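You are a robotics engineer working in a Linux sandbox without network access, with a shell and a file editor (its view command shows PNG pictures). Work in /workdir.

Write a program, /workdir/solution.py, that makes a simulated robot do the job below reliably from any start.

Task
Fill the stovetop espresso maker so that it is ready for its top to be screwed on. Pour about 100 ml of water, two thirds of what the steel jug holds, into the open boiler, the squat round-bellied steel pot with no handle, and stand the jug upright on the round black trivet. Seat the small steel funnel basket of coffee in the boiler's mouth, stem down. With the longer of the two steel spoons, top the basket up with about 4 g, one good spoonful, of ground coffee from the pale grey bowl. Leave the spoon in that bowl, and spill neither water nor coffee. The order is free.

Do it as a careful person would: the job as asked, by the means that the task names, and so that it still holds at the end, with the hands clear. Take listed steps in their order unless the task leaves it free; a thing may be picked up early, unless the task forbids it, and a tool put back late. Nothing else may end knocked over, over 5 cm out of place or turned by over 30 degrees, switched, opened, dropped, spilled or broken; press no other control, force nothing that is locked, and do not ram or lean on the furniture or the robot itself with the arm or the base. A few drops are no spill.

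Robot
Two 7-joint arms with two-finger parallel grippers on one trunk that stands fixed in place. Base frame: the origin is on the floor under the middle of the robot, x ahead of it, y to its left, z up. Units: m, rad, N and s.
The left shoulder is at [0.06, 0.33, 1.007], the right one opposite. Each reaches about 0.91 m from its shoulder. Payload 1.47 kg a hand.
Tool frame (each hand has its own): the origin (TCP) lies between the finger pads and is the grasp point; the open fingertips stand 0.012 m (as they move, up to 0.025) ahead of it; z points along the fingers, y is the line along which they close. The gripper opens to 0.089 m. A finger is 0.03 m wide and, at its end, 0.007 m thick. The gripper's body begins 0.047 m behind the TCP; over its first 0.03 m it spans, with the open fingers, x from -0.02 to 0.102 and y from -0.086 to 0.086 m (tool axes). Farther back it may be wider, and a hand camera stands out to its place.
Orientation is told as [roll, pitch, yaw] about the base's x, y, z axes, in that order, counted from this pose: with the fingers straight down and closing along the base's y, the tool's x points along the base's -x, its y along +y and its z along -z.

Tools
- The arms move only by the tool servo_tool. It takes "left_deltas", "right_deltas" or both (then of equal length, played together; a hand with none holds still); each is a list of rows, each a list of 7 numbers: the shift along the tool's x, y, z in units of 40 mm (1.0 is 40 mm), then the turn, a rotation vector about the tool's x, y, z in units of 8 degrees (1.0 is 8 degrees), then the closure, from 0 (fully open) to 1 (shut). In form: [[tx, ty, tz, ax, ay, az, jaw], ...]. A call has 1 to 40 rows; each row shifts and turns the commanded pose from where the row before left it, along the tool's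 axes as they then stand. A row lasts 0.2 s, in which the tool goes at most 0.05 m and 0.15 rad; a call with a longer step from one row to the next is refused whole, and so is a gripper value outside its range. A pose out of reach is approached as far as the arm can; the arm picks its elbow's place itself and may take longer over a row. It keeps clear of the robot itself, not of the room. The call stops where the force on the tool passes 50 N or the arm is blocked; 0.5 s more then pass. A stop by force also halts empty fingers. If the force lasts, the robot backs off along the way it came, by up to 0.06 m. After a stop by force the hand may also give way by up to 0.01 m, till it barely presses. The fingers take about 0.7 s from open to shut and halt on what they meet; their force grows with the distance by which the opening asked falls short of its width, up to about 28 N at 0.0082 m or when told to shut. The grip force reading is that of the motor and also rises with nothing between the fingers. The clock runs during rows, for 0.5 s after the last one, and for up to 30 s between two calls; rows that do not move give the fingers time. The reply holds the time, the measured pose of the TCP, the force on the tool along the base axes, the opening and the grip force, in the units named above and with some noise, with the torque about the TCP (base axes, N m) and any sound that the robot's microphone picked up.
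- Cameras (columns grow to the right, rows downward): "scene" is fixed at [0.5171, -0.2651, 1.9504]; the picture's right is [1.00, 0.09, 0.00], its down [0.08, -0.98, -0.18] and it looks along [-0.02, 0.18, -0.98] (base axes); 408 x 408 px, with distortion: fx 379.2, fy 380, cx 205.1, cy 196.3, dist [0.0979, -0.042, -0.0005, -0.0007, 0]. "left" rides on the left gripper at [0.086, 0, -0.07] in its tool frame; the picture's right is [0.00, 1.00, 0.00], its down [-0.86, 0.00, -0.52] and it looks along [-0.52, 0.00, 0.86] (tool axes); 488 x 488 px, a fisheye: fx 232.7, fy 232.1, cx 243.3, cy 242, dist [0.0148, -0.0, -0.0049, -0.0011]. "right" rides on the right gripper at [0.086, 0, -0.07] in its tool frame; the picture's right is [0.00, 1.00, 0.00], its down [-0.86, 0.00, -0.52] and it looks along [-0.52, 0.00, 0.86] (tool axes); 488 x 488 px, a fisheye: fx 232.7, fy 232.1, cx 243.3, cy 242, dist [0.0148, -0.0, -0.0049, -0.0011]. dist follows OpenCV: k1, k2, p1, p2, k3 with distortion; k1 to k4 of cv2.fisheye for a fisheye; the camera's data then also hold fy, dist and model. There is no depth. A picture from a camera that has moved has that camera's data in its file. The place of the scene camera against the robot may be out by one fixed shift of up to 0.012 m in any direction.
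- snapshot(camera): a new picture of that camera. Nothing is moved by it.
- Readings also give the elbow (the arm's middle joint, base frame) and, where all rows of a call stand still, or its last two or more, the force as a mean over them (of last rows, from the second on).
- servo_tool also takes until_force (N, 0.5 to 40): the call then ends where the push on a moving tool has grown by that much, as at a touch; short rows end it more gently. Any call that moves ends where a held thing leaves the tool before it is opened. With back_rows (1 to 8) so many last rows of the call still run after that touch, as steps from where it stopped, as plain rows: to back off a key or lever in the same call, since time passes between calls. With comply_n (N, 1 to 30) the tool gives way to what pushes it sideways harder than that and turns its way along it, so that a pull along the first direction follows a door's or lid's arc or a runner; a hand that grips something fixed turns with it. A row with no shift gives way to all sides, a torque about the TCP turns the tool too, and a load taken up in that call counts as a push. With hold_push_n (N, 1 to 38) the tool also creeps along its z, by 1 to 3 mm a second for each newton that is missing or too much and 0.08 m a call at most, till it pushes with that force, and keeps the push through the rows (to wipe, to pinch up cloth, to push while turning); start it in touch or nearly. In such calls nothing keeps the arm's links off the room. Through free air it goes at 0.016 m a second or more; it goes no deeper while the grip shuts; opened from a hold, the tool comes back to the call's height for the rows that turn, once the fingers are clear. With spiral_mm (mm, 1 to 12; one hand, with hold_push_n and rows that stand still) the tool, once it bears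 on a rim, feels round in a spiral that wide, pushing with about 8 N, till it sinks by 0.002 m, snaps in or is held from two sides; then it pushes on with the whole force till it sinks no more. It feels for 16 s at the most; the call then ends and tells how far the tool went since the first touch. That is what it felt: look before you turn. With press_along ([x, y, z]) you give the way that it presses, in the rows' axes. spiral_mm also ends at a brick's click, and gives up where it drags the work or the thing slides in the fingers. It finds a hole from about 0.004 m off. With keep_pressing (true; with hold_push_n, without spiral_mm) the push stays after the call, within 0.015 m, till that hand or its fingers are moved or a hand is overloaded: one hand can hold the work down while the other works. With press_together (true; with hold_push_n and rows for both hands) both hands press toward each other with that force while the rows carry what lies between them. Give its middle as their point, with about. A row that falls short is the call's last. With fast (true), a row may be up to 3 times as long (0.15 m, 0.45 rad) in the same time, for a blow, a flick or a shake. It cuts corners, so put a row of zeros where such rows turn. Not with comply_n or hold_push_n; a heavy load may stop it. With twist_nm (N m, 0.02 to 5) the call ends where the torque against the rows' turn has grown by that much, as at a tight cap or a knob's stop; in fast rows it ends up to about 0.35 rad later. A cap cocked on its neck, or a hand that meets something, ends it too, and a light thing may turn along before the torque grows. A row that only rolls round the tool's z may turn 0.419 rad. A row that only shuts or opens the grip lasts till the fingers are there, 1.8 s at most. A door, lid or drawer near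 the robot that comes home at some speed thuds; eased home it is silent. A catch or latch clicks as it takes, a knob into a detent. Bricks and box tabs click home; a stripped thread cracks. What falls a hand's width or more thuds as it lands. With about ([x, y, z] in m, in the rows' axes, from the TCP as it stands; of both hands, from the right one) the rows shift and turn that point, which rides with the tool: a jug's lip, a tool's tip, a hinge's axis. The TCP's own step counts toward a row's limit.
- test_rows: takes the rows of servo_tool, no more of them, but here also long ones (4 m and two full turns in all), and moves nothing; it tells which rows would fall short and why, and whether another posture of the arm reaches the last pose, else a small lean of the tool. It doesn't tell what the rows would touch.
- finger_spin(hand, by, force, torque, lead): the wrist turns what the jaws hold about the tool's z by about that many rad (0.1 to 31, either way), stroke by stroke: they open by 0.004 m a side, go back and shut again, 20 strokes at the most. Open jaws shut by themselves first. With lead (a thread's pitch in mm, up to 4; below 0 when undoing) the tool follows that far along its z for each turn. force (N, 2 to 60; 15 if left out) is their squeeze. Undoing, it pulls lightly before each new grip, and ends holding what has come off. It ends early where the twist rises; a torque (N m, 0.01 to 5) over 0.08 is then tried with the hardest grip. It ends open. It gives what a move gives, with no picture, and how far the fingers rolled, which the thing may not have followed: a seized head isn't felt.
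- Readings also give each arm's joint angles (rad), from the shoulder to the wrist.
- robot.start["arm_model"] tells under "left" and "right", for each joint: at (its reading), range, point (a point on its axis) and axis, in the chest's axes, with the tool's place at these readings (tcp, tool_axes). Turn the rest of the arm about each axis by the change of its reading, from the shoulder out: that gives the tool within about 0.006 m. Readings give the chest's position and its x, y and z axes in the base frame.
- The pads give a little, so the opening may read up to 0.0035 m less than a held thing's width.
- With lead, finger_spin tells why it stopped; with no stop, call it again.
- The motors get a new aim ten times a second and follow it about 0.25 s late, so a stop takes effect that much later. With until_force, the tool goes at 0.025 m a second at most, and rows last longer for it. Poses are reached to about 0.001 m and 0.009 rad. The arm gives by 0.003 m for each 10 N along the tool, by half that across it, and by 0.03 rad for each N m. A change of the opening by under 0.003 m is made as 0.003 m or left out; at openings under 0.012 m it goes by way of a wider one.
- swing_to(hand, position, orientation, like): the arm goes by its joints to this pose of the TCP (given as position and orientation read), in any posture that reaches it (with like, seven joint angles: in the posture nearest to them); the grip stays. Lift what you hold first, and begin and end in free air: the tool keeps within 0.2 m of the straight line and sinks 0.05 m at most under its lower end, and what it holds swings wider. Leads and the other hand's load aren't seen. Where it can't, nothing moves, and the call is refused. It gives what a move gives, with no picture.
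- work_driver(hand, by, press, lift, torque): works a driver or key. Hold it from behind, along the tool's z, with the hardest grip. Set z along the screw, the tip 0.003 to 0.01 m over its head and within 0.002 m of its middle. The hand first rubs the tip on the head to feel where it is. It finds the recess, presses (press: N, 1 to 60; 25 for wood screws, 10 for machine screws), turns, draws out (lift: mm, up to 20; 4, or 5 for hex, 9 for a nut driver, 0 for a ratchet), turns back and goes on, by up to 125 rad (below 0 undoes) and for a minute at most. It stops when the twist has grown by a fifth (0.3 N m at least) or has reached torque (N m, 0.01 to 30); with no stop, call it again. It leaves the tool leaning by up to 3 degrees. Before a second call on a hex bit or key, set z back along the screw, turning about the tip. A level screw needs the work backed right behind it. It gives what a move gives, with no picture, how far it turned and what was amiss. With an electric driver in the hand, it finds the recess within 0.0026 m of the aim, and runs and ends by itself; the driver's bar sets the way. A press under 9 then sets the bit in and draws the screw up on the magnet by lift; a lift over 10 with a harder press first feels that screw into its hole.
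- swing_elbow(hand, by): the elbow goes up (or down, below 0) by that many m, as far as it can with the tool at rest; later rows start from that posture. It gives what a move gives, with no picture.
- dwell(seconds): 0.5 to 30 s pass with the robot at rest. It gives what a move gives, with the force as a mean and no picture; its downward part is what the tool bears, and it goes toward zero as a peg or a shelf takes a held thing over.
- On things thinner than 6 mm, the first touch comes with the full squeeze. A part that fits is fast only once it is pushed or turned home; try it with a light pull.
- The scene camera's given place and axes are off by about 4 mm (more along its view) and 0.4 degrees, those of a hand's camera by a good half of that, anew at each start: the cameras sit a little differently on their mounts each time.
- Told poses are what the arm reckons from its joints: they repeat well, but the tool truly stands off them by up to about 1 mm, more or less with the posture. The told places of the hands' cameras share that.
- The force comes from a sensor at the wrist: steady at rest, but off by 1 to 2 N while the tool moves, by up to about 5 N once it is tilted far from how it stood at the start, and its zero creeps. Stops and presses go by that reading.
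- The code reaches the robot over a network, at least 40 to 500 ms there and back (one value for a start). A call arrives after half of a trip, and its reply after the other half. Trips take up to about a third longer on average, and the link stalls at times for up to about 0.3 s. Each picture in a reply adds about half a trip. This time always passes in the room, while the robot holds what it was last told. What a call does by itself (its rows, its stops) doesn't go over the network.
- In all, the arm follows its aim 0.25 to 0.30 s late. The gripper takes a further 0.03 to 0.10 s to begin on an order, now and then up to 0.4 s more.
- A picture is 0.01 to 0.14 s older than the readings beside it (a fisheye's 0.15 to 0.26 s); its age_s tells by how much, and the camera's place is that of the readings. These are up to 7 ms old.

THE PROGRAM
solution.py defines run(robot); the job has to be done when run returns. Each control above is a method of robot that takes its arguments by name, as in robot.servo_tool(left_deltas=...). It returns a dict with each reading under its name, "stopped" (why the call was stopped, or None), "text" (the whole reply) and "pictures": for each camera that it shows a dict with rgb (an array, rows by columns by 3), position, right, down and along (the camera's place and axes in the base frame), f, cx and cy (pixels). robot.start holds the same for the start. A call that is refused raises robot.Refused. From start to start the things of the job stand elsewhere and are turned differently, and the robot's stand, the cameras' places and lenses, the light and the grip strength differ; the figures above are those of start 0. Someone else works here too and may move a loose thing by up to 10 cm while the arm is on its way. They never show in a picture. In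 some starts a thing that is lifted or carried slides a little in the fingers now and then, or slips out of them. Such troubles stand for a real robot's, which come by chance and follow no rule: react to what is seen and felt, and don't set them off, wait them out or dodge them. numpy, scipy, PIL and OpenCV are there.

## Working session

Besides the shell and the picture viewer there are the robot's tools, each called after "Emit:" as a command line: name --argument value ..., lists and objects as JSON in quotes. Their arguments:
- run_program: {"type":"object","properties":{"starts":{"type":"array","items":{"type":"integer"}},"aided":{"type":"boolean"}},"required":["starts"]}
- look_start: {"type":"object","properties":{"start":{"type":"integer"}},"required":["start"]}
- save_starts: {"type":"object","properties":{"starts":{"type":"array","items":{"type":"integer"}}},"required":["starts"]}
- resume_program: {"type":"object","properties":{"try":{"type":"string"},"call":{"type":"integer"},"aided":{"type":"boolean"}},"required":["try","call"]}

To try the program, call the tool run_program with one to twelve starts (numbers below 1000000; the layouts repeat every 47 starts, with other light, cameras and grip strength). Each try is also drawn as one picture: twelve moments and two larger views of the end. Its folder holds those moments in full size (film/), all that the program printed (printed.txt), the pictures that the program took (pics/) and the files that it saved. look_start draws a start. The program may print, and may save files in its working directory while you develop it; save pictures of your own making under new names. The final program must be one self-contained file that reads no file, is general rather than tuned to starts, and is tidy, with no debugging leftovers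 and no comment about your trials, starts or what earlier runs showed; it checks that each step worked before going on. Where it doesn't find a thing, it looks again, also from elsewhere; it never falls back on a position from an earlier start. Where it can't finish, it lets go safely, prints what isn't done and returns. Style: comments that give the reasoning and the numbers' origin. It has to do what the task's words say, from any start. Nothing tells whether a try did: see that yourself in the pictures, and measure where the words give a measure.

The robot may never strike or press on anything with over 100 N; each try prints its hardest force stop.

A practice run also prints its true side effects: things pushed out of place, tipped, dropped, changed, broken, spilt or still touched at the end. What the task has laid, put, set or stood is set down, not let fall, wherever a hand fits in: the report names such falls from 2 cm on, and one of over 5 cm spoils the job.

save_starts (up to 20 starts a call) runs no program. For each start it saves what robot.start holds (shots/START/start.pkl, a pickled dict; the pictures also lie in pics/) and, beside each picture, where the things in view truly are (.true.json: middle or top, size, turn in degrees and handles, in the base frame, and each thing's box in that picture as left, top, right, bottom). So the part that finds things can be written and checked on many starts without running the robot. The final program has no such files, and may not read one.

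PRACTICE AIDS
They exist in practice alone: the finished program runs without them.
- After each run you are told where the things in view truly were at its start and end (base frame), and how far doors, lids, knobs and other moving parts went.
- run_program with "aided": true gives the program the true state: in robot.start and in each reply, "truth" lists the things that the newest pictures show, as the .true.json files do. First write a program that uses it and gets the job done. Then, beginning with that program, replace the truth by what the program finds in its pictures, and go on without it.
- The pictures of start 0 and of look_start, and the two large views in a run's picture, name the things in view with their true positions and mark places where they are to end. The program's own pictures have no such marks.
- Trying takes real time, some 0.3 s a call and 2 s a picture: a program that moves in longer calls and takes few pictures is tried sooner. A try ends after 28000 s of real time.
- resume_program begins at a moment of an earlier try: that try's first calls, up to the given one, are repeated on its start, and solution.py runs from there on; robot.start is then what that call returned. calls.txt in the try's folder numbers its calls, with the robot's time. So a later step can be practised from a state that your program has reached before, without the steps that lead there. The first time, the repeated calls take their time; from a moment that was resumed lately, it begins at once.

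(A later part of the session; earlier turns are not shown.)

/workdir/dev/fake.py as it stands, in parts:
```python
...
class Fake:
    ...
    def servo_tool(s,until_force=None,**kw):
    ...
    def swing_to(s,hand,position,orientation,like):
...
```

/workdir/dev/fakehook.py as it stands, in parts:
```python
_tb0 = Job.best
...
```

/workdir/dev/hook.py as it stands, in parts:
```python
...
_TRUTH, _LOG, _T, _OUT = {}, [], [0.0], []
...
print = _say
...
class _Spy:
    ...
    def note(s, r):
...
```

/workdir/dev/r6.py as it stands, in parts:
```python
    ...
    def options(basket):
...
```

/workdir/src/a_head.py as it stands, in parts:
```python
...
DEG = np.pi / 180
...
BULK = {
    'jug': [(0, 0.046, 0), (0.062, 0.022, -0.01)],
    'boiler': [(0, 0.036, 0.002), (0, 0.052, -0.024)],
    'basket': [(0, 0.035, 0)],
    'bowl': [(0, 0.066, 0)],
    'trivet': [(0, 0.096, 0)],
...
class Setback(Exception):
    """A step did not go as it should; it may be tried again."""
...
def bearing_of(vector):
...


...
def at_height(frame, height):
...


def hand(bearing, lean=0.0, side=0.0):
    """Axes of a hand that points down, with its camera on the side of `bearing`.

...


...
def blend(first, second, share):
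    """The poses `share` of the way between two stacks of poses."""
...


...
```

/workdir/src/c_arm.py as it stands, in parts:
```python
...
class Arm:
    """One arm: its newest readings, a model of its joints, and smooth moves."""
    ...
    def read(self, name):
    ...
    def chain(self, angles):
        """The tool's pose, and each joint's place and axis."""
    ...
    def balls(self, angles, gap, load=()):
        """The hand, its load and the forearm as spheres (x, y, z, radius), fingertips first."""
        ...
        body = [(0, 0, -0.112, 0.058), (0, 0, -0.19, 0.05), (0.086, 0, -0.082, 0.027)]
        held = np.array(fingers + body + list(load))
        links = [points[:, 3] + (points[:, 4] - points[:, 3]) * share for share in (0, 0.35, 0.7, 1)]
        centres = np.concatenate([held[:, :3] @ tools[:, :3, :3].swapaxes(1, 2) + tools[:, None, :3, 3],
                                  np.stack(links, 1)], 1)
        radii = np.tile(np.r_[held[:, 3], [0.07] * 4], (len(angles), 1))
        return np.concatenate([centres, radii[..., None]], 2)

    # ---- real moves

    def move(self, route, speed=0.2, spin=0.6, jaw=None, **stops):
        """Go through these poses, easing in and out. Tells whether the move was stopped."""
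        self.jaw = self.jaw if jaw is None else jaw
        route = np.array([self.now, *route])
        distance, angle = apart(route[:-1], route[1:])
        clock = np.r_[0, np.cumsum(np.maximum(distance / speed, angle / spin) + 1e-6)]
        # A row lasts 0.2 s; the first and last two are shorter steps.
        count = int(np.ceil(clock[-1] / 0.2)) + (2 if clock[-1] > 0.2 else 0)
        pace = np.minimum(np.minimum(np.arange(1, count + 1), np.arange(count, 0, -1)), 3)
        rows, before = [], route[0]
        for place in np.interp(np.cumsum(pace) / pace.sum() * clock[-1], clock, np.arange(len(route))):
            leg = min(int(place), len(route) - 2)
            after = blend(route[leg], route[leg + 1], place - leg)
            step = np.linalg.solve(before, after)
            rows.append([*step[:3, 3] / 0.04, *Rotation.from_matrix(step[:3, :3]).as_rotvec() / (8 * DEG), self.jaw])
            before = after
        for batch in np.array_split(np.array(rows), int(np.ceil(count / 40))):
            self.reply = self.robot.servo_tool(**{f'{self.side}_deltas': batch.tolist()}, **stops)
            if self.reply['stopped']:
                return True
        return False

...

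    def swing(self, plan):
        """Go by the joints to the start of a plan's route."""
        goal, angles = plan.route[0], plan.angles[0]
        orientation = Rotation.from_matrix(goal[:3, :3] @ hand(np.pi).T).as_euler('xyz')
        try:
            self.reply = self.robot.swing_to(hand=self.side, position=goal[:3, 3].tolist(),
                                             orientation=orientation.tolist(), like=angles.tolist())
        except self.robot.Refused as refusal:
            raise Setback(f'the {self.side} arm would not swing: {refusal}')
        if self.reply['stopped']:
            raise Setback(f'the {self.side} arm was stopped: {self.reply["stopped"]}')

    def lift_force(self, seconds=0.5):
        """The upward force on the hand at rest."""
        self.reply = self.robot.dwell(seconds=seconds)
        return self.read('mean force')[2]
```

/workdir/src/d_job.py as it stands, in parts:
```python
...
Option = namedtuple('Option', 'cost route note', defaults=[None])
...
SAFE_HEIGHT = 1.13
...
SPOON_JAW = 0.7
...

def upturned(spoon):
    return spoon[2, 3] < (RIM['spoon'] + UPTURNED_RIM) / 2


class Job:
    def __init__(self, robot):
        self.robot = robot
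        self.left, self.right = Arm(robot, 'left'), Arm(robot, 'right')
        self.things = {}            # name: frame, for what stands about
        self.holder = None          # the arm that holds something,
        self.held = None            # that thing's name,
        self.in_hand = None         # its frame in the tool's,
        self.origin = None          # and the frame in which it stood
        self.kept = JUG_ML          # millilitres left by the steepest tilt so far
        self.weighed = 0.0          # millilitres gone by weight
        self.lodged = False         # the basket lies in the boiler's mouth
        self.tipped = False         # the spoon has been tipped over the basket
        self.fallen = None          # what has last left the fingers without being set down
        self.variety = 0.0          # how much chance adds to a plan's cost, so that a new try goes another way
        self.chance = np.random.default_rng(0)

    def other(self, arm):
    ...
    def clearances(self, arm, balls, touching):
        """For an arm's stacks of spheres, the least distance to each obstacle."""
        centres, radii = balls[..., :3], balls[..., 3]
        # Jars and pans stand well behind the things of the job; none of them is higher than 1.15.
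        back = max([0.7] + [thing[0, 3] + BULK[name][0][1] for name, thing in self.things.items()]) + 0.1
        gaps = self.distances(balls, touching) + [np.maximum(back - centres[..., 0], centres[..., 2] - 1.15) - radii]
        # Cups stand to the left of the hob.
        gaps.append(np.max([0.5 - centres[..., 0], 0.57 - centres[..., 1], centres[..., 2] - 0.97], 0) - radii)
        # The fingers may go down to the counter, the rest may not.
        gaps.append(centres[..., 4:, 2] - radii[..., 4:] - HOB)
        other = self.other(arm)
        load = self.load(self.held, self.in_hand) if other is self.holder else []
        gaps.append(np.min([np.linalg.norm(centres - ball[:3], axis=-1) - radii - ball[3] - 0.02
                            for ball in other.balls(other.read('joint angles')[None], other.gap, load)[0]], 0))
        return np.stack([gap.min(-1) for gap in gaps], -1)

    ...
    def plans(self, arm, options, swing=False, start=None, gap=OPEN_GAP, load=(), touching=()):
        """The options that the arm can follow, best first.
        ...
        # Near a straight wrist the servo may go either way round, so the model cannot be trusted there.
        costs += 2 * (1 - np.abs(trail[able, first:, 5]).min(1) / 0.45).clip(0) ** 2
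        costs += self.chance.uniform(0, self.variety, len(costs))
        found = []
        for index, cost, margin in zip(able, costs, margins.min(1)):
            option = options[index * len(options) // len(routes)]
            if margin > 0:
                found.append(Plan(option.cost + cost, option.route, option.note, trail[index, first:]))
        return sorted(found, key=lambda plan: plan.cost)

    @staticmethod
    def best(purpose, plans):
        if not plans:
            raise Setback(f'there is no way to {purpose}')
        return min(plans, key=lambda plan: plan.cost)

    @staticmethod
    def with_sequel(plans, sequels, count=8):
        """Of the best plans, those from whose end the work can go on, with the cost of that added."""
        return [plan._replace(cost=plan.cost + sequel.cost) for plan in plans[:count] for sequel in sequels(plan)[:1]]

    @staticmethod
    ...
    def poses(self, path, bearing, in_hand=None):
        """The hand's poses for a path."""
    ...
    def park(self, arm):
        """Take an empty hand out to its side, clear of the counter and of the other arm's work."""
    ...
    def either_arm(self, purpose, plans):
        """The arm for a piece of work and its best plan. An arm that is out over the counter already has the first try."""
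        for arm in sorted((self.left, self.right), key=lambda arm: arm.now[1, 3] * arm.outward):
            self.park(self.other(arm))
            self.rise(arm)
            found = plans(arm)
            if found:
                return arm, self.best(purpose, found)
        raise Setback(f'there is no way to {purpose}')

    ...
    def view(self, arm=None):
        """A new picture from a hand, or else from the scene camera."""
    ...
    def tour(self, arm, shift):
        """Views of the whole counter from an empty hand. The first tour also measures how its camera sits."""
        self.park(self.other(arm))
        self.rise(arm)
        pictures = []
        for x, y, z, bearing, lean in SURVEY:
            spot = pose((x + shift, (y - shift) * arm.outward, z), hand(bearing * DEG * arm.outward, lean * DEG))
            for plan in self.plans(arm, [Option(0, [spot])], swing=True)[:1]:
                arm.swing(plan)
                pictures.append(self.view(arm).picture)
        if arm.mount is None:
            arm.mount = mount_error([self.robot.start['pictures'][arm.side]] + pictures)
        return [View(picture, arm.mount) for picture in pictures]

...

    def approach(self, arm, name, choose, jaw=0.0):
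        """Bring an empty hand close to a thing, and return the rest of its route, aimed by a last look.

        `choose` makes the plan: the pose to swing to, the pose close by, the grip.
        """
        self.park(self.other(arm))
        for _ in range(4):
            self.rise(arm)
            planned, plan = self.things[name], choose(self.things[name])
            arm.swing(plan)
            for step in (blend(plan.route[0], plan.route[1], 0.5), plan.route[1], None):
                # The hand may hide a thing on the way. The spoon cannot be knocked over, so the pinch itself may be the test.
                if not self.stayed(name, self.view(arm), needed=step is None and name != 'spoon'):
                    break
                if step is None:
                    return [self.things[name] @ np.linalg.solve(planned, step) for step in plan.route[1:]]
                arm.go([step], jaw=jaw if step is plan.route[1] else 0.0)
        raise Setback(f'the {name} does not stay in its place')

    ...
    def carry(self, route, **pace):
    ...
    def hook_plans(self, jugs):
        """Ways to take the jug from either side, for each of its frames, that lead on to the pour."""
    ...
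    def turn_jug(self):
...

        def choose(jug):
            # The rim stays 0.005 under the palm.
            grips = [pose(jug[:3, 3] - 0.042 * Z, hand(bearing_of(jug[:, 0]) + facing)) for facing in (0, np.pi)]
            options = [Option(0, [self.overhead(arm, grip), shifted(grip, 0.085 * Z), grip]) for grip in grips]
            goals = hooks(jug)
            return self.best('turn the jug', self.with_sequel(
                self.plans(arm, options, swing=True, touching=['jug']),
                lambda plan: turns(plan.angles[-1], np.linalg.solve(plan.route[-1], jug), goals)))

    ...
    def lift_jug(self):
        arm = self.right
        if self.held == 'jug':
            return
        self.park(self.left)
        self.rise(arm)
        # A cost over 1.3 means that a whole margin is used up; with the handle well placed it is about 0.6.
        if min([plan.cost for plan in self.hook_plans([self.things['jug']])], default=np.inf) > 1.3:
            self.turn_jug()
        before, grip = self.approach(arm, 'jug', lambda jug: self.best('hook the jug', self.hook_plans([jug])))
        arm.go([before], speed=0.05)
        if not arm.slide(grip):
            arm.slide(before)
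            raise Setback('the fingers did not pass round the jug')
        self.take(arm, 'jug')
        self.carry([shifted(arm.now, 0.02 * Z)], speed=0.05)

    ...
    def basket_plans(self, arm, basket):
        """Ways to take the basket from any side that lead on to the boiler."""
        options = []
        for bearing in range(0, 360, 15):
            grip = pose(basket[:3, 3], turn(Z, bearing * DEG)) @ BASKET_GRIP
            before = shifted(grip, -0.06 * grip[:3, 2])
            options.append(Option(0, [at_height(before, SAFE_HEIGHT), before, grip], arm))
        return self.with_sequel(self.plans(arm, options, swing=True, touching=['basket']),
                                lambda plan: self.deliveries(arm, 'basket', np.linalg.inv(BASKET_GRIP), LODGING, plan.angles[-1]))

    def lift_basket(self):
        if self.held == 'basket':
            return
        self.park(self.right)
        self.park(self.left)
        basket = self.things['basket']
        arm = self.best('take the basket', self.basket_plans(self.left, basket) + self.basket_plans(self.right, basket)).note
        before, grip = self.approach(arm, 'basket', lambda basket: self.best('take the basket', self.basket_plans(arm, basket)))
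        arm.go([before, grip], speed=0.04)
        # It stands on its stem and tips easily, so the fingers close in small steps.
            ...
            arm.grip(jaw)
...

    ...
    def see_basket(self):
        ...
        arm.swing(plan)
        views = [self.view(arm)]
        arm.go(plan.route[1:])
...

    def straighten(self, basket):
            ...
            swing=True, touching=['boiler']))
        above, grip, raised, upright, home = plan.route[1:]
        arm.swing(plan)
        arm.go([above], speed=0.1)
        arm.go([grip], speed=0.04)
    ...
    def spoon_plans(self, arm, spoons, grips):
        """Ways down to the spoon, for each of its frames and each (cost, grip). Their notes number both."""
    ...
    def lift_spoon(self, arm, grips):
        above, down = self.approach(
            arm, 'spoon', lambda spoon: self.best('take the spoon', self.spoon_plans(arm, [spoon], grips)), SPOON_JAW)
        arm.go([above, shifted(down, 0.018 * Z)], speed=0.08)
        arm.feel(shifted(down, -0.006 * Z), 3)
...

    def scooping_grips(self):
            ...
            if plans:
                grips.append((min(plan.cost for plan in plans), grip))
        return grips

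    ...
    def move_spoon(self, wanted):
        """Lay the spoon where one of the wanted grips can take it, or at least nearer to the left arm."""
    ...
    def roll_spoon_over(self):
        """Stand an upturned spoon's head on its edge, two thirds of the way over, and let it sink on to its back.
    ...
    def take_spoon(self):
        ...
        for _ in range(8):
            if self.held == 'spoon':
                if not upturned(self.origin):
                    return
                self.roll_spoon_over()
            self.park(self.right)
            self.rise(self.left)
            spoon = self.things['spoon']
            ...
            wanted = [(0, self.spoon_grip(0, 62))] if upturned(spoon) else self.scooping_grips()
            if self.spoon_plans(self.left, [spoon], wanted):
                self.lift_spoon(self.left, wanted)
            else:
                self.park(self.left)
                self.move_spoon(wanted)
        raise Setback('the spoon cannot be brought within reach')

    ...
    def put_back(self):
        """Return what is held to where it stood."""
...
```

```bash
cd /workdir; cat dev/build.sh; echo ----; cat dev/hook.py; echo ----; cat dev/fake.py; echo ----; cat dev/r16.py; echo ----; cat dev/brief.sh; echo ---; cat dev/model.sh; echo ---; cat dev/pre.py; echo ---; cat dev/r12.py; ls dev tmp | head -150
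```

```text
#!/bin/bash
# usage: build.sh [extra dev files...]   ("final" builds without the hook)
cd /workdir
if [ "$1" = final ]; then cat src/a_head.py src/b_see.py src/c_arm.py src/d_job.py > solution.py
else cat src/a_head.py src/b_see.py src/c_arm.py src/d_job.py dev/hook.py "$@" > solution.py; fi
python -m py_compile solution.py
----

# ================= development hook (not part of the final program)
import pickle as _pk, time as _tm, traceback as _tb
np.set_printoptions(precision=4, suppress=True, linewidth=170)
_NAMES = {'jug': 'steel milk jug', 'boiler': 'moka pot', 'basket': 'coffee funnel basket', 'bowl': 'cereal bowl', 'trivet': 'trivet', 'spoon': 'spoon'}
_TRUTH, _LOG, _T, _OUT = {}, [], [0.0], []
_print = print
def _say(*a):
    _OUT.append(' '.join(str(x) for x in a))
    if globals().get('_LOUD'): _print(*a)
print = _say
def _true(name):
    t = _TRUTH.get(_NAMES[name])
    if t is None: return None
    c = np.array(t.get('top', t.get('centre')), float); yaw = t['yaw'] * DEG
    if name == 'jug': return pose((*(c - 0.0185 * heading(yaw))[:2], c[2] + 0.055), turn(Z, yaw))
    if name == 'spoon': return pose((*(c + 0.065 * heading(yaw))[:2], RIM[name]), turn(Z, yaw))
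    return pose((*c[:2], RIM[name]))
class _Spy:
    def __init__(s, robot):
        s.r = robot; s.start = robot.start; s.Refused = robot.Refused; s.last = robot.start; s.n = 0; s.note(robot.start)
        _LOG.append(dict(tag='start', start={k: v for k, v in robot.start.items()}))
    def note(s, r):
        for t in r.get('truth') or []: _TRUTH[t['name']] = t
    def __getattr__(s, name):
        def call(**kw):
            r = getattr(s.r, name)(**kw); s.note(r); s.n += 1
            if name == 'snapshot':
                st = [f.name for f in _tb.extract_stack() if f.name not in ('call', 'g', 'view', 'run', '<module>', '_run', '_run_code', '_run_module_code', '_look', '_inspect', 'attempt')][-3:]
                _LOG.append(dict(tag='/'.join(st), n=s.n, cam=kw['camera'], pic=r['pictures'][kw['camera']], truth=dict(_TRUTH), fresh=[t['name'] for t in r.get('truth') or []],
                                 reply={k: v for k, v in s.last.items() if k not in ('pictures', 'truth', 'text')}))
            else:
                s.last = r; _T[0] = r['time']
                if r['stopped'] and 'as much as was asked' not in r['stopped']: print(f'   [{s.n} t={r["time"]}] stopped:', r['stopped'][:110])
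            return r
        return call
def _trace(cls, names):
    for n in names:
        def wrapf(f, n=n):
            def g(self, *a, **k):
                t = _tm.time(); r = f(self, *a, **k)
                _say(f'[{getattr(self.robot, "n", 0)} t={_T[0]:.0f}] {n} ({_tm.time() - t:.0f}s real)'); return r
            return g
        if hasattr(cls, n): setattr(cls, n, wrapf(getattr(cls, n)))
if not globals().get("_QUIET"): _trace(Job, ['survey', 'turn_jug', 'move_spoon', 'roll_spoon_over', 'lift_jug', 'pour', 'stand_jug', 'lodge_basket', 'straighten', 'seat_basket', 'lift_spoon', 'scoop', 'tip_in', 'leave_spoon', 'recover'])
_find, _insp = Job.find, Job.inspect
def _tfind(self, name, views, guess, reach):
    R = _find(self, name, views, guess, reach); F = R[0]; T = _true(name); s = ''
    if F is not None and T is not None:
        s = 'err %.1f,%.1f' % tuple((F - T)[:2, 3] * 1000) + (' %.1fd' % (wrap(bearing_of(F[:, 0]) - bearing_of(T[:, 0])) / DEG) if name in HEADED else '')
    if F is not None and reach < 0.2: s += ' moved %.1f' % (apart(F, guess)[0] * 1000)
    _LOG[-1].setdefault('found', {})[name] = (guess, F)
    _OUT.append(f'  find {self.robot.n} {_LOG[-1]["tag"]} {name} {"NONE" if F is None else s} {getattr(locate, "scores", [])[:3]}'); return R
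def _inspect(self):
    old = self.in_hand; _LOG[-1]['dummy'] = 0
    try: return _insp(self)
    finally:
        _LOG[-1]['in_hand'] = (self.held, old, self.in_hand); t = _TRUTH.get(_NAMES[self.held]); F = self.holder.now @ self.in_hand; s = ''
        if t and 'centre' in t:
            c = F @ {'jug': (0.0185, 0, -0.055, 1), 'basket': (0, 0, -0.031, 1), 'spoon': (-0.065, 0, -0.005, 1)}[self.held]
            s = f'err {((c[:3] - t["centre"]) @ self.holder.now[:3, :3] * 1000).round(1)} tilt {np.arccos(min(F[2, 2], 1)) / DEG:.1f}/{t["tilt"]}'
        d = apart(old, self.in_hand)
        _OUT.append(f'  inspect {self.robot.n} {_LOG[-1]["tag"]} {self.held} ({getattr(self, "score", 0):.2f}) change {d[0] * 1000:.1f}mm {d[1] / DEG:.1f}d gap {self.holder.gap} {s}')
Job.find, Job.inspect = _tfind, _inspect
_best = Job.best
def _tbest(purpose, plans):
    r = _best(purpose, plans)
    if purpose != 'park': _OUT.append(f'   plan {purpose}: cost {r.cost:.2f} ' + ('' if r.angles is None else f'q {r.angles[0].round(1)} -> {r.angles[-1].round(1)}'))
    return r
Job.best = staticmethod(_tbest)
_run = run
def run(robot):
    spy = _Spy(robot)
    try: _run(spy)
    except Exception: _OUT.append(_tb.format_exc()); _print(_tb.format_exc().strip().split('\n')[-1][:150])
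    finally:
        if getattr(robot, 'fake', False) is not True: _pk.dump(_LOG, open('log.pkl', 'wb')); open('out.txt', 'w').write('\n'.join(_OUT))
----
"""kinematic stand-in for the robot, to test the planning offline"""
import sys,pickle,json,copy,io,contextlib,time,numpy as np
from scipy.spatial.transform import Rotation as Rot
def load(extra=''):
    G={'_LOUD':True}; src=''.join(open(f'/workdir/src/{f}.py').read() for f in('a_head','b_see','c_arm','d_job'))+open('/workdir/dev/hook.py').read()+extra
    exec(compile(src,'prog','exec'),G); return G
def truths(s):
    T={}
    for c in('scene','left','right'):
        for t in json.load(open(f'/workdir/shots/{s}/pics/000_{c}.true.json'))['things']: T.setdefault(t['name'],t)
    return T
class Refused(Exception): pass
class Fake:
    fake=True; Refused=Refused
    def __init__(s,G,n,rng=None):
        s.G=G; s.rng=rng or np.random.default_rng(n); s.start=pickle.load(open(f'/workdir/shots/{n}/start.pkl','rb')); s.T=truths(n); s.t=0
        G['_TRUTH'].clear(); G['_TRUTH'].update(s.T)
        s.obj={k:G['_true'](k) for k in G['_NAMES']}
        if rng is not None:
            for tries in range(100):
                k=rng.choice(list(s.obj)); P=s.obj[k].copy(); P[:3,3]+=rng.uniform(.04,.1)*G['heading'](rng.uniform(0,7))
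                if k in('jug','spoon'): P[:3,:3]=G['turn'](G['Z'],rng.uniform(0,7))
                if P[0,3]>0.3 and all(np.linalg.norm(P[:2,3]+o*P[:2,0]-Q[:2,3]-o2*Q[:2,0])>r+r2+0.03 for j,Q in s.obj.items() if j!=k for o,r,_ in G['BULK'][k] for o2,r2,_ in G['BULK'][j]):
                    s.obj[k]=P; s.moved=k; break
        s.arm={h:G['Arm'](s,h) for h in('left','right')}; s.q={h:s.arm[h].rest.copy() for h in s.arm}; s.gap={h:0.0888 for h in s.arm}; s.held={}; s.water=150; s.scooped=False; s.log=[]; s.cmd={h:s.pose(h) for h in s.arm}
    def pose(s,h): return s.arm[h].chain(s.q[h][None])[0][0]
    def reply(s,stopped=None):
        r=dict(stopped=stopped,time=round(s.t,1),text='')
        for h in s.arm:
            P=s.pose(h); r[h+'_position']=P[:3,3]; r[h+'_orientation']=Rot.from_matrix(P[:3,:3]@np.diag([-1,1,-1])).as_euler('xyz'); r[h+'_joint angles']=s.q[h].copy(); r[h+'_finger_gap']=s.gap[h]
            f=0
            if h in s.held:
                k,rel=s.held[h]; s.obj[k]=P@rel
                if k=='jug':
                    tilt=np.degrees(np.arccos(np.clip(s.obj[k][2,2],-1,1))); s.water=min(s.water,np.interp(tilt,s.G['TILTS'],s.G['KEPT_ML'])); f=-(2.21+s.water*0.00981)
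                if k=='basket': f=-0.55
                if k=='spoon' and s.obj[k][2,3]<0.96 and np.linalg.norm(s.obj[k][:2,3]-s.obj['bowl'][:2,3])<0.04: s.scooped=True
                if abs(P[2,3]+0.0015-getattr(s,'floor',0))<0.0005: f+=3.3
            r[h+'_mean force']=r[h+'_contact_force']=[0,0,f]
        return r
    def servo_tool(s,until_force=None,**kw):
        h='left' if 'left_deltas' in kw else 'right'; A=s.arm[h]; stopped=None; s.rest=False
        rows=kw[h+'_deltas']; assert 1<=len(rows)<=40
        for row in rows:
            assert np.linalg.norm(row[:3])*0.04<=0.05 and np.linalg.norm(row[3:6])*np.radians(8)<=0.15,row
            C=s.cmd[h]@s.G['pose'](np.array(row[:3])*0.04,Rot.from_rotvec(np.array(row[3:6])*np.radians(8)).as_matrix()); s.t+=0.2
            if until_force:
                k,rel=s.held.get(h,[None,None]); low=min((C@(x,0,0.025,1))[2] for x in(-.015,.015))
                if k=='jug': floor=C[2,3]-(C@rel)[2,3]+(1.038 if np.linalg.norm(C[:2,3]-s.obj['trivet'][:2,3])<.08 else 1.02)
                elif k=='basket': floor=0.9975 if C[2,2]>-0.5 else 0.99
                else: floor=C[2,3]-low+0.912
                if C[2,3]<floor: C[2,3]=floor; stopped='as much as was asked'; s.floor=floor
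            s.cmd[h]=C; s.q[h]=np.clip(A.follow(s.q[h][None],C[None],4)[0],A.low,A.high)
            g=0.0888*(1-row[6])
            if h in s.held:
                if g>s.gap[h]:
                    s.reply(); k=s.held.pop(h)[0]; s.gap[h]=g
                    if k=='basket' and np.linalg.norm(s.obj[k][:2,3]-s.obj['boiler'][:2,3])<0.02:
                        t=np.radians(s.rng.uniform(18,27)) if C[2,2]>-0.5 else 0; b=s.rng.uniform(0,7); G=s.G
                        s.obj[k]=G['pose'](np.r_[s.obj['boiler'][:2,3],0.981]+np.sin(t)*(0.034*G['Z']+0.013*G['heading'](b)),G['turn'](G['Z'],b)@G['turn'](G['Y'],t))
            else:
                s.gap[h]=g
                for k,w,off in(('jug',0.08,0),('basket',0.0665 if C[2,2]<-0.5 else 0.0596,0),('spoon',0.007,-0.06)):
                    if g<w and np.linalg.norm((s.obj[k]@(off,0,0,1))[:3]-C[:3,3])<(0.06 if k=='jug' else 0.04): s.held[h]=(k,np.linalg.solve(C,s.obj[k])); s.gap[h]=w; break
            s.reply()
            if stopped: break
        s.t+=0.9
        return s.reply(stopped)
    def swing_to(s,hand,position,orientation,like):
        s.t+=1+abs(np.array(like)-s.q[hand]).max()/0.75; s.q[hand]=np.array(like); s.cmd[hand]=s.pose(hand); return s.reply()
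    def dwell(s,seconds): s.t+=seconds+0.5; return s.reply()
    def snapshot(s,camera): s.t+=0.5; s.pics=getattr(s,'pics',0)+1; return dict(pictures=s.start['pictures'])
def trial(G,n,rng=None,verbose=False):
    F=Fake(G,n,rng); G['_LOG'].clear(); G['_OUT'].clear()
    def locate(views,name,guess,reach,free):
        P=F.obj[name].copy()
        return G['pose']((*P[:2,3],guess[2,3]),G['turn'](G['Z'],G['bearing_of'](P[:,0])) if name in('jug','spoon') else np.eye(3)),0.5
    def fit(views,name,guess,*a,**k): return (guess if name=='basket' and F.held else F.obj[name].copy()),0.5
    G['locate']=locate; G['fit']=fit; G['mount_error']=lambda p: np.zeros(6); G['_LOUD']=False; G['has_its_colours']=lambda *a: True
    G['Job'].heaped=lambda self: F.scooped and not self.tipped
    for f in G.get('_FAKE',[]): f(F)
    with contextlib.redirect_stdout(io.StringIO()): G['run'](F)
    out='\n'.join(G['_OUT'])
    if verbose: print('\n'.join(l for l in out.split('\n') if not l.startswith(('  find','  inspect'))))
    return F,out
if __name__=='__main__':
    G=load(open('/workdir/dev/fakehook.py').read() if __import__('os').path.exists('/workdir/dev/fakehook.py') else '')
    a=sys.argv[1:]; seed=None
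    if a and a[0].startswith('seed'): seed=int(a.pop(0)[4:])
    ids=[int(x) for x in a] or [i for i in range(40) if i!=11]
    for n in ids:
        t=time.time(); F,out=trial(G,n,None if seed is None else np.random.default_rng(seed*100+n),verbose=len(ids)==1)
        bad=sorted({l for l in out.split('\n') if 'Setback' in l and 'raise' not in l or 'Error' in l or 'not done' in l.lower() or 'again' in l})
        costs=[l.split('plan ')[1].split(' q ')[0] for l in out.split('\n') if '   plan ' in l and float(l.split('cost ')[1].split()[0])>2.2]
        print(n,getattr(F,'moved',''),f'robot {F.t:.0f}s pics {F.pics} cpu {time.time()-t:.0f}s turns {out.count("] turn_jug")} moves {out.count("] move_spoon")}',bad,costs,flush=True)
----
def _rows(route, jaw, step=0.045, ang=0.14):
    rows=[]
    for a,b in zip(route[:-1],route[1:]):
        d,t=apart(a,b); n=int(max(d/step,t/ang))+1; before=a
        for i in range(n):
            after=blend(a,b,(i+1)/n); s=np.linalg.solve(before,after); before=after
            rows.append([*s[:3,3]/0.04,*Rotation.from_matrix(s[:3,:3]).as_rotvec()/(8*DEG),jaw])
    return rows
def _run(robot):
    job=_resumed(robot); arm=job.right; arm.jaw=1.0
    job.holder,job.held,job.origin=arm,'basket',job.things.pop('basket'); job.in_hand=np.linalg.inv(BASKET_GRIP)
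    plans=job.deliveries(arm,'basket',job.in_hand,LODGING)
    L=job.left; job.things['boiler']=pose((0.40,0.22,0.979)); plans+=job.deliveries(arm,'basket',job.in_hand,LODGING)
    job.things['boiler']=pose((0.46,0.30,0.979)); plans+=job.deliveries(arm,'basket',job.in_hand,LODGING)
    for spot in (None,(0.25,0.70,1.22),(0.06,0.78,1.22),(-0.2,0.68,1.22)):
        if spot:
            try: L.swing(job.plans(L,[Option(0,[pose(spot,hand(b*DEG))]) for b in range(0,360,30)],swing=True)[0])
            except Exception as e: print(spot,e); continue
            job.view(L); job.view()
        print(spot,L.read('joint angles').round(2),L.read('elbow'))
        o=[]
        for p in plans:
            r=robot.r.test_rows(right_deltas=_rows([arm.now,*p.route],1.0,10,0.6)); P=arm.chain(p.angles)[1]
            d=np.linalg.norm(P[:,[4,6]]-L.shoulder,axis=2).min(0)
            o.append(('%.2f,%.2f'%tuple(d))+('+' if 'every row is in reach' in r else '-' if 'other arm' in r['text'] else '?'))
        print(' '.join(sorted(o)))
----
#!/bin/bash
# one line a run
for d in $(ls -d /workdir/runs/$1_* | sort -V); do echo -n "$(basename $d | cut -d_ -f2): "; grep -E '^kept|^basket|^heap|^left|ready|Not done' $d/out.txt | sed -E 's/kept ([0-9-]+) weighed ([0-9-]+) poured ([0-9-]+)/k\1w\2p\3/; s/basket ([0-9.]+) ([0-9.]+).*/b\2(\1)/; s/heap /h/; s/left /L/; s/The espresso.*/OK/' | tr '\n' ' '; echo; grep -E 'Setback|stopped|Error' $d/out.txt | cut -c1-130 | uniq -c | head -8; done
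---
#!/bin/bash
# writes dev/model.py with the arm model of a start (resumed runs may lack it)
python - "$1" <<'P'
import pickle,sys
s=pickle.load(open(f'/workdir/shots/{int(sys.argv[1])%47}/start.pkl','rb'))
open('/workdir/dev/model.py','w').write('\n_MODEL = '+repr(s['arm_model'])+'\n')
P
---

def _resumed(robot):
    robot.start.setdefault('arm_model', _MODEL)
    robot.start['pictures'] = {c: robot.snapshot(camera=c)['pictures'][c] for c in ('scene', 'left', 'right')}
    job = Job(robot)
    for n in BULK:
        if _true(n) is not None: job.things[n] = _true(n)
    return job
---
_RAISE=0.0025
SCOOPING=SCOOPING._replace(steps=[(a,u+_RAISE*(2<=i<=4),d) for i,(a,u,d) in enumerate(SCOOPING.steps)])
def _run(robot):
    job=Job(robot); job.survey(); job.attempt(job.take_spoon); job.scoop()
    path = job.poses(TIPPING, job.deliver('empty the spoon', TIPPING)); job.heap()
dev:
base.py
brief.sh
build.sh
cal.py
cam.py
d_job_v1.py
d_job_v2.py
d_job_v3.py
d_job_v4.py
d_job_v5.py
data.py
e1.py
e10.py
e2.py
e3.py
e4.py
e5.py
e6.py
e7.py
e8.py
e9.py
f1.py
fake.py
fakehook.py
hook.py
k1.py
kin.py
lib.py
model.py
model.sh
mont.py
p1.py
p2.py
pre.py
r1.py
r10.py
r11.py
r12.py
r13.py
r14.py
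r15.py
r16.py
r17.py
r2.py
r3.py
r4.py
r5.py
r6.py
r7.py
r8.py
r9.py
rel.py
sum.sh
tab.py
v1.py
v2.py
v3.py
v4.py

tmp:
L6.pkl
a.png
a.py
b.py
f1.txt
f2.txt
fa.txt
fb.txt
m.png
m1.png
m2.png
mount_028_start0.pkl
mount_028_start2.pkl
mount_028_start4.pkl
mount_028_start7.pkl
mount_036_start0.pkl
mount_036_start2.pkl
mount_036_start21.pkl
mount_036_start22.pkl
mount_036_start7.pkl
mount_045_start12.pkl
mount_045_start4.pkl
mount_045_start5.pkl
mount_045_start6.pkl
q.py
sp.pkl
st.py
st0.pkl
st1.pkl
st2.py
t1.py
t2.py
t3.py
t4.py
x.py
y.py
```

```bash
cd /workdir; cp src/d_job.py dev/d_job_v6.py; cp src/c_arm.py dev/c_arm_v6.py; cp src/b_see.py dev/b_see_v6.py
python - <<'P'
import re
p='src/c_arm.py'; s=open(p).read()
s=s.replace('''    # ---- real moves

    def move(''','''    def bulk(self, load):
        """The whole arm as it stands now, as spheres. The robot keeps the other wrist 0.23 from the shoulder."""
        angles = self.read('joint angles')[None]
        elbow = self.chain(angles)[1][0, 3]
        return np.vstack([self.balls(angles, self.gap, load)[0], [*self.shoulder, 0.14], [*(self.shoulder + elbow) / 2, 0.11]])

    # ---- real moves

    def rows(self, route):
        """The servo's rows from each pose of a route to the next."""
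        steps = np.linalg.solve(route[:-1], route[1:])
        turns = Rotation.from_matrix(steps[:, :3, :3]).as_rotvec()
        return np.column_stack([steps[:, :3, 3] / 0.04, turns / (8 * DEG), np.full(len(steps), self.jaw)]).tolist()

    def reaches(self, route):
        """Whether the robot agrees that the hand can go through these poses. Nothing moves."""
        reply = self.robot.test_rows(**{f'{self.side}_deltas': self.rows(np.array([self.now, *route]))})
        return 'every row is in reach' in reply

    def move(''')
old=s[s.index("        rows, before = [], route[0]"):s.index("            self.reply = self.robot.servo_tool(**{f'{self.side}_deltas': batch.tolist()}")]
new='''        places = np.interp(np.cumsum(pace) / pace.sum() * clock[-1], clock, np.arange(len(route)))
        legs = np.minimum(places.astype(int), len(route) - 2)
        steps = [route[0]] + [blend(route[leg], route[leg + 1], place - leg) for leg, place in zip(legs, places)]
        for batch in np.array_split(self.rows(np.array(steps)), int(np.ceil(count / 40))):
'''
s=s.replace(old,new)
old=s[s.index("    def swing(self, plan):"):s.index("    def lift_force(")]
new='''    def swing(self, purpose, plans):
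        """Go by the joints to the start of the best plan that the robot will swing to. Returns that plan."""
        for plan in sorted(plans, key=lambda plan: plan.cost)[:10]:
            axes = plan.route[0][:3, :3] @ hand(np.pi).T
            orientation = [np.arctan2(axes[2, 1], axes[2, 2]), -np.arcsin(axes[2, 0]), bearing_of(axes[:, 0])]
            try:
                self.reply = self.robot.swing_to(hand=self.side, position=plan.route[0][:3, 3].tolist(),
                                                 orientation=np.array(orientation).tolist(), like=plan.angles[0].tolist())
            except self.robot.Refused:
                continue
            if self.reply['stopped']:
                raise Setback(f'the {self.side} arm was stopped: {self.reply["stopped"]}')
            if len(plan.route) == 1 or self.reaches(plan.route[1:]):
                return plan
            break
        raise Setback(f'the {self.side} arm has no way to {purpose}')

'''
s=s.replace(old,new)
open(p,'w').write(s)
P
grep -n "swing(\|either_arm\|self.best(" src/d_job.py
```

```text
249:            arm.swing(self.best('park', self.plans(arm, options, swing=True)))
251:    def either_arm(self, purpose, plans):
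258:                return arm, self.best(purpose, found)
276:                arm.swing(plan)
339:            arm.swing(plan)
389:            plan = self.best(purpose, plans)
454:            return self.best('turn the jug', self.with_sequel(
463:        plan = self.best('turn the jug', turns(arm.read('joint angles'), np.linalg.solve(arm.now, jug), hooks(jug)))
482:        before, grip = self.approach(arm, 'jug', lambda jug: self.best('hook the jug', self.hook_plans([jug])))
586:        arm = self.best('take the basket', self.basket_plans(self.left, basket) + self.basket_plans(self.right, basket)).note
587:        before, grip = self.approach(arm, 'basket', lambda basket: self.best('take the basket', self.basket_plans(arm, basket)))
624:        arm, plan = self.either_arm('look at the basket', lambda arm: self.plans(arm, [Option(0, route) for route in routes], swing=True))
625:        arm.swing(plan)
655:        arm, plan = self.either_arm('straighten the basket', lambda arm: self.plans(
659:        arm.swing(plan)
709:            arm, 'spoon', lambda spoon: self.best('take the spoon', self.spoon_plans(arm, [spoon], grips)), SPOON_JAW)
764:        arm, place, grip = self.best('move the spoon', choices).note
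767:        plan = self.best('lay the spoon down', self.spoon_plans(arm, [place], [grip]))
768:        arm.swing(plan)
787:        plan = self.best('turn the spoon over', self.plans(arm, options, swing=True, gap=0.03))
788:        arm.swing(plan)
871:        self.carry(self.best(f'put the {name} back', plans).route, speed=0.1, spin=0.4)
```

```bash
cd /workdir; python - <<'P'
p='src/c_arm.py'; s=open(p).read()
old=s[s.index("            axes = plan.route[0][:3, :3] @ hand(np.pi).T"):s.index("            except self.robot.Refused:")]
new='''            goal = plan.route[0]
            orientation = Rotation.from_matrix(goal[:3, :3] @ hand(np.pi).T).as_euler('xyz')
            try:
                self.reply = self.robot.swing_to(hand=self.side, position=goal[:3, 3].tolist(),
                                                 orientation=orientation.tolist(), like=plan.angles[0].tolist())
'''
s=s.replace(old,new)
s=s.replace("for plan in sorted(plans, key=lambda plan: plan.cost)[:10]:","for plan in plans[:10]:")
s=s.replace('''    def swing(self, purpose, plans):
        """Go by the joints to the start of the best plan that the robot will swing to. Returns that plan."""''','''    def choose(self, purpose, plans):
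        """The first of the plans that the robot agrees to, from where the hand is."""
        for plan in plans[:10]:
            if self.reaches(plan.route):
                return plan
        raise Setback(f'the {self.side} arm has no way to {purpose}')

    def swing(self, purpose, plans):
        """Go by the joints to the start of the first plan that the robot will swing to. Returns that plan."""''')
s=s.replace('''            if len(plan.route) == 1 or self.reaches(plan.route[1:]):
                return plan
            break
        raise Setback(f'the {self.side} arm has no way to {purpose}')
''','''            return self.choose(purpose, [plan])
        raise Setback(f'the {self.side} arm has no way to {purpose}')
''')
open(p,'w').write(s)

p='src/d_job.py'; s=open(p).read()
def rep(a,b,n=1):
    global s
    assert s.count(a)==n,(a,s.count(a))
    s=s.replace(a,b)
rep('''        back = max([0.7] + [thing[0, 3] + BULK[name][0][1] for name, thing in self.things.items()]) + 0.1
''','''        places = {self.held: self.origin, **self.things}
        back = max([0.7] + [places[name][0, 3] + BULK[name][0][1] for name in BULK if name in places]) + 0.1
''')
rep('''        gaps.append(np.min([np.linalg.norm(centres - ball[:3], axis=-1) - radii - ball[3] - 0.02
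                            for ball in other.balls(other.read('joint angles')[None], other.gap, load)[0]], 0))
''','''        gaps.append(np.min([np.linalg.norm(centres - ball[:3], axis=-1) - radii - ball[3] - 0.02 for ball in other.bulk(load)], 0))
''')
rep('''        return sorted(found, key=lambda plan: plan.cost)

    @staticmethod
    def best(purpose, plans):
        if not plans:
            raise Setback(f'there is no way to {purpose}')
        return min(plans, key=lambda plan: plan.cost)

    @staticmethod
    def with_sequel(plans, sequels, count=8):
        """Of the best plans, those from whose end the work can go on, with the cost of that added."""
        return [plan._replace(cost=plan.cost + sequel.cost) for plan in plans[:count] for sequel in sequels(plan)[:1]]
''','''        return ranked(found)
''')
rep('''def upturned(spoon):''','''def ranked(plans):
    return sorted(plans, key=lambda plan: plan.cost)


def with_sequel(plans, sequels, count=8):
    """Of the best plans, those from whose end the work can go on, with the cost of that added."""
    return ranked(plan._replace(cost=plan.cost + sequel.cost) for plan in plans[:count] for sequel in sequels(plan)[:1])


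def upturned(spoon):''')
s=s.replace('self.with_sequel(','with_sequel(')
rep("arm.swing(self.best('park', self.plans(arm, options, swing=True)))","arm.swing('park', self.plans(arm, options, swing=True))")
rep('''        """The arm for a piece of work and its best plan. An arm that is out over the counter already has the first try."""''',
'''        """Swing an arm to the start of its best plan, and return both. One that is out over the counter has the first try."""''')
rep("return arm, self.best(purpose, found)","return arm, arm.swing(purpose, found)")
rep('''            for plan in self.plans(arm, [Option(0, [spot])], swing=True)[:1]:
                arm.swing(plan)
''','''            plans = self.plans(arm, [Option(0, [spot])], swing=True)
            if plans:
                arm.swing('look round', plans)
''')
rep('''    def approach(self, arm, name, choose, jaw=0.0):''','''    def approach(self, arm, name, plans, jaw=0.0):''')
rep('''        `choose` makes the plan: the pose to swing to, the pose close by, the grip.''','''        `plans` gives the ways to a frame of the thing: the pose to swing to, the pose close by, the grip.''')
rep('''            planned, plan = self.things[name], choose(self.things[name])
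            arm.swing(plan)
''','''            planned = self.things[name]
            plan = arm.swing(f'take the {name}', plans(planned))
''')
rep("            plan = self.best(purpose, plans)\n","            plan = arm.choose(purpose, plans)\n")
rep('''        def choose(jug):''','''        def plans(jug):''')
rep('''            return self.best('turn the jug', with_sequel(
                self.plans(arm, options, swing=True, touching=['jug']),
                lambda plan: turns(plan.angles[-1], np.linalg.solve(plan.route[-1], jug), goals)))

        above, grip = self.approach(arm, 'jug', choose)''','''            return with_sequel(self.plans(arm, options, swing=True, touching=['jug']),
                               lambda plan: turns(plan.angles[-1], np.linalg.solve(plan.route[-1], jug), goals))

        above, grip = self.approach(arm, 'jug', plans)''')
rep("plan = self.best('turn the jug', turns(","plan = arm.choose('turn the jug', turns(")
rep("lambda jug: self.best('hook the jug', self.hook_plans([jug])))","lambda jug: self.hook_plans([jug]))")
rep('''            options.append(Option(0, [at_height(before, SAFE_HEIGHT), before, grip], arm))''','''            options.append(Option(0, [at_height(before, SAFE_HEIGHT), before, grip]))''')
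rep('''        basket = self.things['basket']
        arm = self.best('take the basket', self.basket_plans(self.left, basket) + self.basket_plans(self.right, basket)).note
        before, grip = self.approach(arm, 'basket', lambda basket: self.best('take the basket', self.basket_plans(arm, basket)))
''','''        arm = min((self.left, self.right), key=lambda arm: least_cost(self.basket_plans(arm, self.things['basket'])))
        before, grip = self.approach(arm, 'basket', lambda basket: self.basket_plans(arm, basket))
''')
rep('''def with_sequel(plans''','''def least_cost(plans):
    return min((plan.cost for plan in plans), default=np.inf)


def with_sequel(plans''')
rep("if min([plan.cost for plan in self.hook_plans([self.things['jug']])], default=np.inf) > 1.3:","if least_cost(self.hook_plans([self.things['jug']])) > 1.3:")
rep('''        arm.swing(plan)
        views = [self.view(arm)]''','''        views = [self.view(arm)]''')
rep('''        above, grip, raised, upright, home = plan.route[1:]
        arm.swing(plan)
''','''        above, grip, raised, upright, home = plan.route[1:]
''')
rep('''        above, down = self.approach(
            arm, 'spoon', lambda spoon: self.best('take the spoon', self.spoon_plans(arm, [spoon], grips)), SPOON_JAW)
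''','''        above, down = self.approach(arm, 'spoon', lambda spoon: self.spoon_plans(arm, [spoon], grips), SPOON_JAW)
''')
rep("grips.append((min(plan.cost for plan in plans), grip))","grips.append((least_cost(plans), grip))")
rep('''        arm, place, grip = self.best('move the spoon', choices).note
''','''        if not choices:
            raise Setback('neither arm has a way to move the spoon')
        arm, place, grip = ranked(choices)[0].note
''')
rep('''        plan = self.best('lay the spoon down', self.spoon_plans(arm, [place], [grip]))
        arm.swing(plan)
''','''        plan = arm.swing('lay the spoon down', self.spoon_plans(arm, [place], [grip]))
''')
rep('''        plan = self.best('turn the spoon over', self.plans(arm, options, swing=True, gap=0.03))
        arm.swing(plan)
''','''        plan = arm.swing('turn the spoon over', self.plans(arm, options, swing=True, gap=0.03))
''')
rep("self.carry(self.best(f'put the {name} back', plans).route, speed=0.1, spin=0.4)","self.carry(arm.choose(f'put the {name} back', plans).route, speed=0.1, spin=0.4)")
rep('''            if self.held == 'spoon':
                if not upturned(self.origin):
                    return
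                self.roll_spoon_over()
            self.park(self.right)
''','''            if self.held and self.fit_to_scoop:
                return
            if self.held:
                self.put_back()
            self.park(self.right)
''')
rep('''            if self.spoon_plans(self.left, [spoon], wanted):
                self.lift_spoon(self.left, wanted)
            else:
                self.park(self.left)
                self.move_spoon(wanted)
''','''            self.fit_to_scoop = False
            if not self.spoon_plans(self.left, [spoon], wanted):
                self.park(self.left)
                self.move_spoon(wanted)
            elif upturned(spoon):
                self.lift_spoon(self.left, wanted)
                self.roll_spoon_over()
            else:
                self.lift_spoon(self.left, wanted)
                self.fit_to_scoop = True
''')
rep('''        self.tipped = False ''','''        self.fit_to_scoop = False   # the spoon was last taken in a grip that can scoop
        self.tipped = False ''')
open(p,'w').write(s)
P
grep -n "self.best\|\.best" src/*.py dev/hook.py dev/fakehook.py; cat dev/fakehook.py; sed -n 1,60p tmp/st.py; cat dev/data.py; cat dev/lib.py
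```

```text
dev/hook.py:65:_best = Job.best
dev/hook.py:70:Job.best = staticmethod(_tbest)
dev/fakehook.py:1:_tb0 = Job.best
dev/fakehook.py:7:Job.best = staticmethod(_tb1)
_tb0 = Job.best
_STAT = []
def _tb1(purpose, plans):
    r = _tb0(purpose, plans)
    if r.angles is not None: _STAT.append((purpose, r.cost, np.abs(r.angles[:, 5]).min(), np.abs(r.angles[:, 1]).min(), np.abs(r.angles[:, 2]).max(), len(r.angles)))
    return r
Job.best = staticmethod(_tb1)
import sys; sys.path.insert(0,'/workdir/dev')
import fake,pickle,numpy as np
G=fake.load(open('/workdir/dev/fakehook.py').read())
k=int(sys.argv[1]); R={}
for n in [i for i in range(40) if i!=11][k::2]:
    G['_STAT'].clear(); F,out=fake.trial(G,n); R[n]=(list(G['_STAT']),out,F.t)
pickle.dump(R,open(f'/workdir/tmp/st{k}.pkl','wb'))
import sys,os; sys.path.insert(0,'/workdir/dev')
from lib import *
from rel import toolpose
def mounts(run):
    f=f'/workdir/tmp/mount_{run}.pkl'
    if os.path.exists(f): return pickle.load(open(f,'rb'))
    L=log(run); M={}
    for h in('left','right'):
        P=[L[0]['start']['pictures'][h]]+[e['pic'] for e in L[1:9] if e['cam']==h and ('tour' in e['tag'] or 'survey' in e['tag'])]
        M[h]=mount_error(P) if len(P)>2 else np.zeros(6)
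    pickle.dump(M,open(f,'wb')); return M
def entries(run):
    L=log(run); M=mounts(run)
    for e in L[1:]:
        e['view']=View(e['pic'],M.get(e['cam'])); e['run']=run
        if e['cam']!='scene': e['tool']=toolpose(e['reply'],e['cam']); e['gap']=e['reply'][e['cam']+'_finger_gap']
        yield e
import sys,pickle,glob,json,numpy as np,cv2
sys.path.insert(0,'/workdir/dev')
from mont import montage
import fake
G=fake.load(); globals().update({k:v for k,v in G.items() if not k.startswith('__') and k!='print'})
def log(run): return pickle.load(open((glob.glob(f'/workdir/runs/{run}/log.pkl') or glob.glob(f'/workdir/runs/{run}*/log.pkl'))[0],'rb'))
def true(e,name):
    G['_TRUTH'].clear(); G['_TRUTH'].update(e['truth']); return G['_true'](name)
def bgr(im): return np.ascontiguousarray(im[...,::-1])
```

```bash
cd /workdir; python - <<'P'
p='dev/hook.py'; s=open(p).read()
old=s[s.index("_best = Job.best"):s.index("_run = run")]
new='''_choose = Arm.choose
def _tchoose(self, purpose, plans):
    r = _choose(self, purpose, plans); k = [p is r for p in plans].index(True)
    if purpose not in ('park', 'look round'): _OUT.append(f'   plan {purpose}: cost {r.cost:.2f} ' + f'q {r.angles[0].round(1)} -> {r.angles[-1].round(1)}' + (f' REJECTED {k}' if k else ''))
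    return r
Arm.choose = _tchoose
'''
s=s.replace(old,new)
s=s.replace('''            r = getattr(s.r, name)(**kw); s.note(r); s.n += 1
''','''            try: r = getattr(s.r, name)(**kw)
            except s.Refused as e: s.n += 1; print(f'   [{s.n}] refused {name}:', str(e)[:150]); raise
            s.note(r); s.n += 1
            if name == 'test_rows':
                if 'every row is in reach' not in r: print(f'   [{s.n}] test_rows:', r['text'][:260].replace('\\n', ' '))
                return r
''')
open(p,'w').write(s)
open('dev/fakehook.py','w').write('''_tb0 = Arm.choose
_STAT = []
def _tb1(self, purpose, plans):
    r = _tb0(self, purpose, plans)
    _STAT.append((purpose, r.cost, np.abs(r.angles[:, 5]).min(), np.abs(r.angles[:, 1]).min(), np.abs(r.angles[:, 2]).max(), len(r.angles)))
    return r
Arm.choose = _tb1
''')
p='dev/fake.py'; s=open(p).read()
s=s.replace("    def dwell(s,seconds)","""    def test_rows(s,**kw):
        rows=np.array(list(kw.values())[0]); assert len(rows)<=40 and np.linalg.norm(rows[:,:3],axis=1).sum()*0.04<4 and np.linalg.norm(rows[:,3:6],axis=1).sum()*8<720
        return {'every row is in reach':True,'text':''}
    def dwell(s,seconds)""")
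open(p,'w').write(s)
P
sed -i "s/grep -E 'Setback|stopped|Error'/grep -E 'Setback|stopped|Error|refused|test_rows'/" dev/brief.sh
export OMP_NUM_THREADS=1; time (python -W ignore tmp/st.py 0 & python -W ignore tmp/st.py 1; wait); python tmp/st2.py
```

```text
park                     n=203 cost med 0.07 p90 0.09 max 0.22 | q6<.15: [] <.3: 0 | q2<.15 0 q3>1.2 0
look round               n=234 cost med 0.07 p90 0.10 max 0.13 | q6<.15: [] <.3: 0 | q2<.15 0 q3>1.2 0
take the jug             n= 67 cost med 0.67 p90 0.97 max 1.23 | q6<.15: [] <.3: 0 | q2<.15 39 q3>1.2 1
turn the jug             n= 28 cost med 0.66 p90 0.89 max 1.24 | q6<.15: [] <.3: 0 | q2<.15 9 q3>1.2 1
pour                     n= 39 cost med 0.13 p90 0.27 max 0.48 | q6<.15: [] <.3: 0 | q2<.15 35 q3>1.2 0
stand the jug            n= 39 cost med 0.35 p90 0.40 max 0.44 | q6<.15: [] <.3: 0 | q2<.15 37 q3>1.2 0
take the basket          n= 39 cost med 0.90 p90 0.98 max 1.03 | q6<.15: [] <.3: 0 | q2<.15 27 q3>1.2 0
bring the basket         n= 39 cost med 0.08 p90 0.11 max 0.13 | q6<.15: [] <.3: 0 | q2<.15 33 q3>1.2 0
look at the basket       n= 78 cost med 0.07 p90 0.10 max 0.16 | q6<.15: [] <.3: 0 | q2<.15 32 q3>1.2 0
straighten the basket    n= 39 cost med 0.15 p90 0.49 max 0.71 | q6<.15: [] <.3: 0 | q2<.15 20 q3>1.2 0
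take the spoon           n= 62 cost med 0.69 p90 1.26 max 2.75 | q6<.15: [] <.3: 0 | q2<.15 4 q3>1.2 0
scoop                    n= 39 cost med 0.57 p90 1.00 max 1.67 | q6<.15: [] <.3: 1 | q2<.15 12 q3>1.2 1
empty the spoon          n= 39 cost med 0.22 p90 0.52 max 1.01 | q6<.15: [] <.3: 0 | q2<.15 39 q3>1.2 2
leave the spoon          n= 39 cost med 0.10 p90 0.23 max 0.56 | q6<.15: [] <.3: 0 | q2<.15 34 q3>1.2 2
lay the spoon down       n= 23 cost med 0.42 p90 1.11 max 2.66 | q6<.15: [] <.3: 0 | q2<.15 6 q3>1.2 0
turns 28 moves 23 time 386.3399597991742
real	1m54.852s
user	3m43.416s
sys	0m0.591s
```

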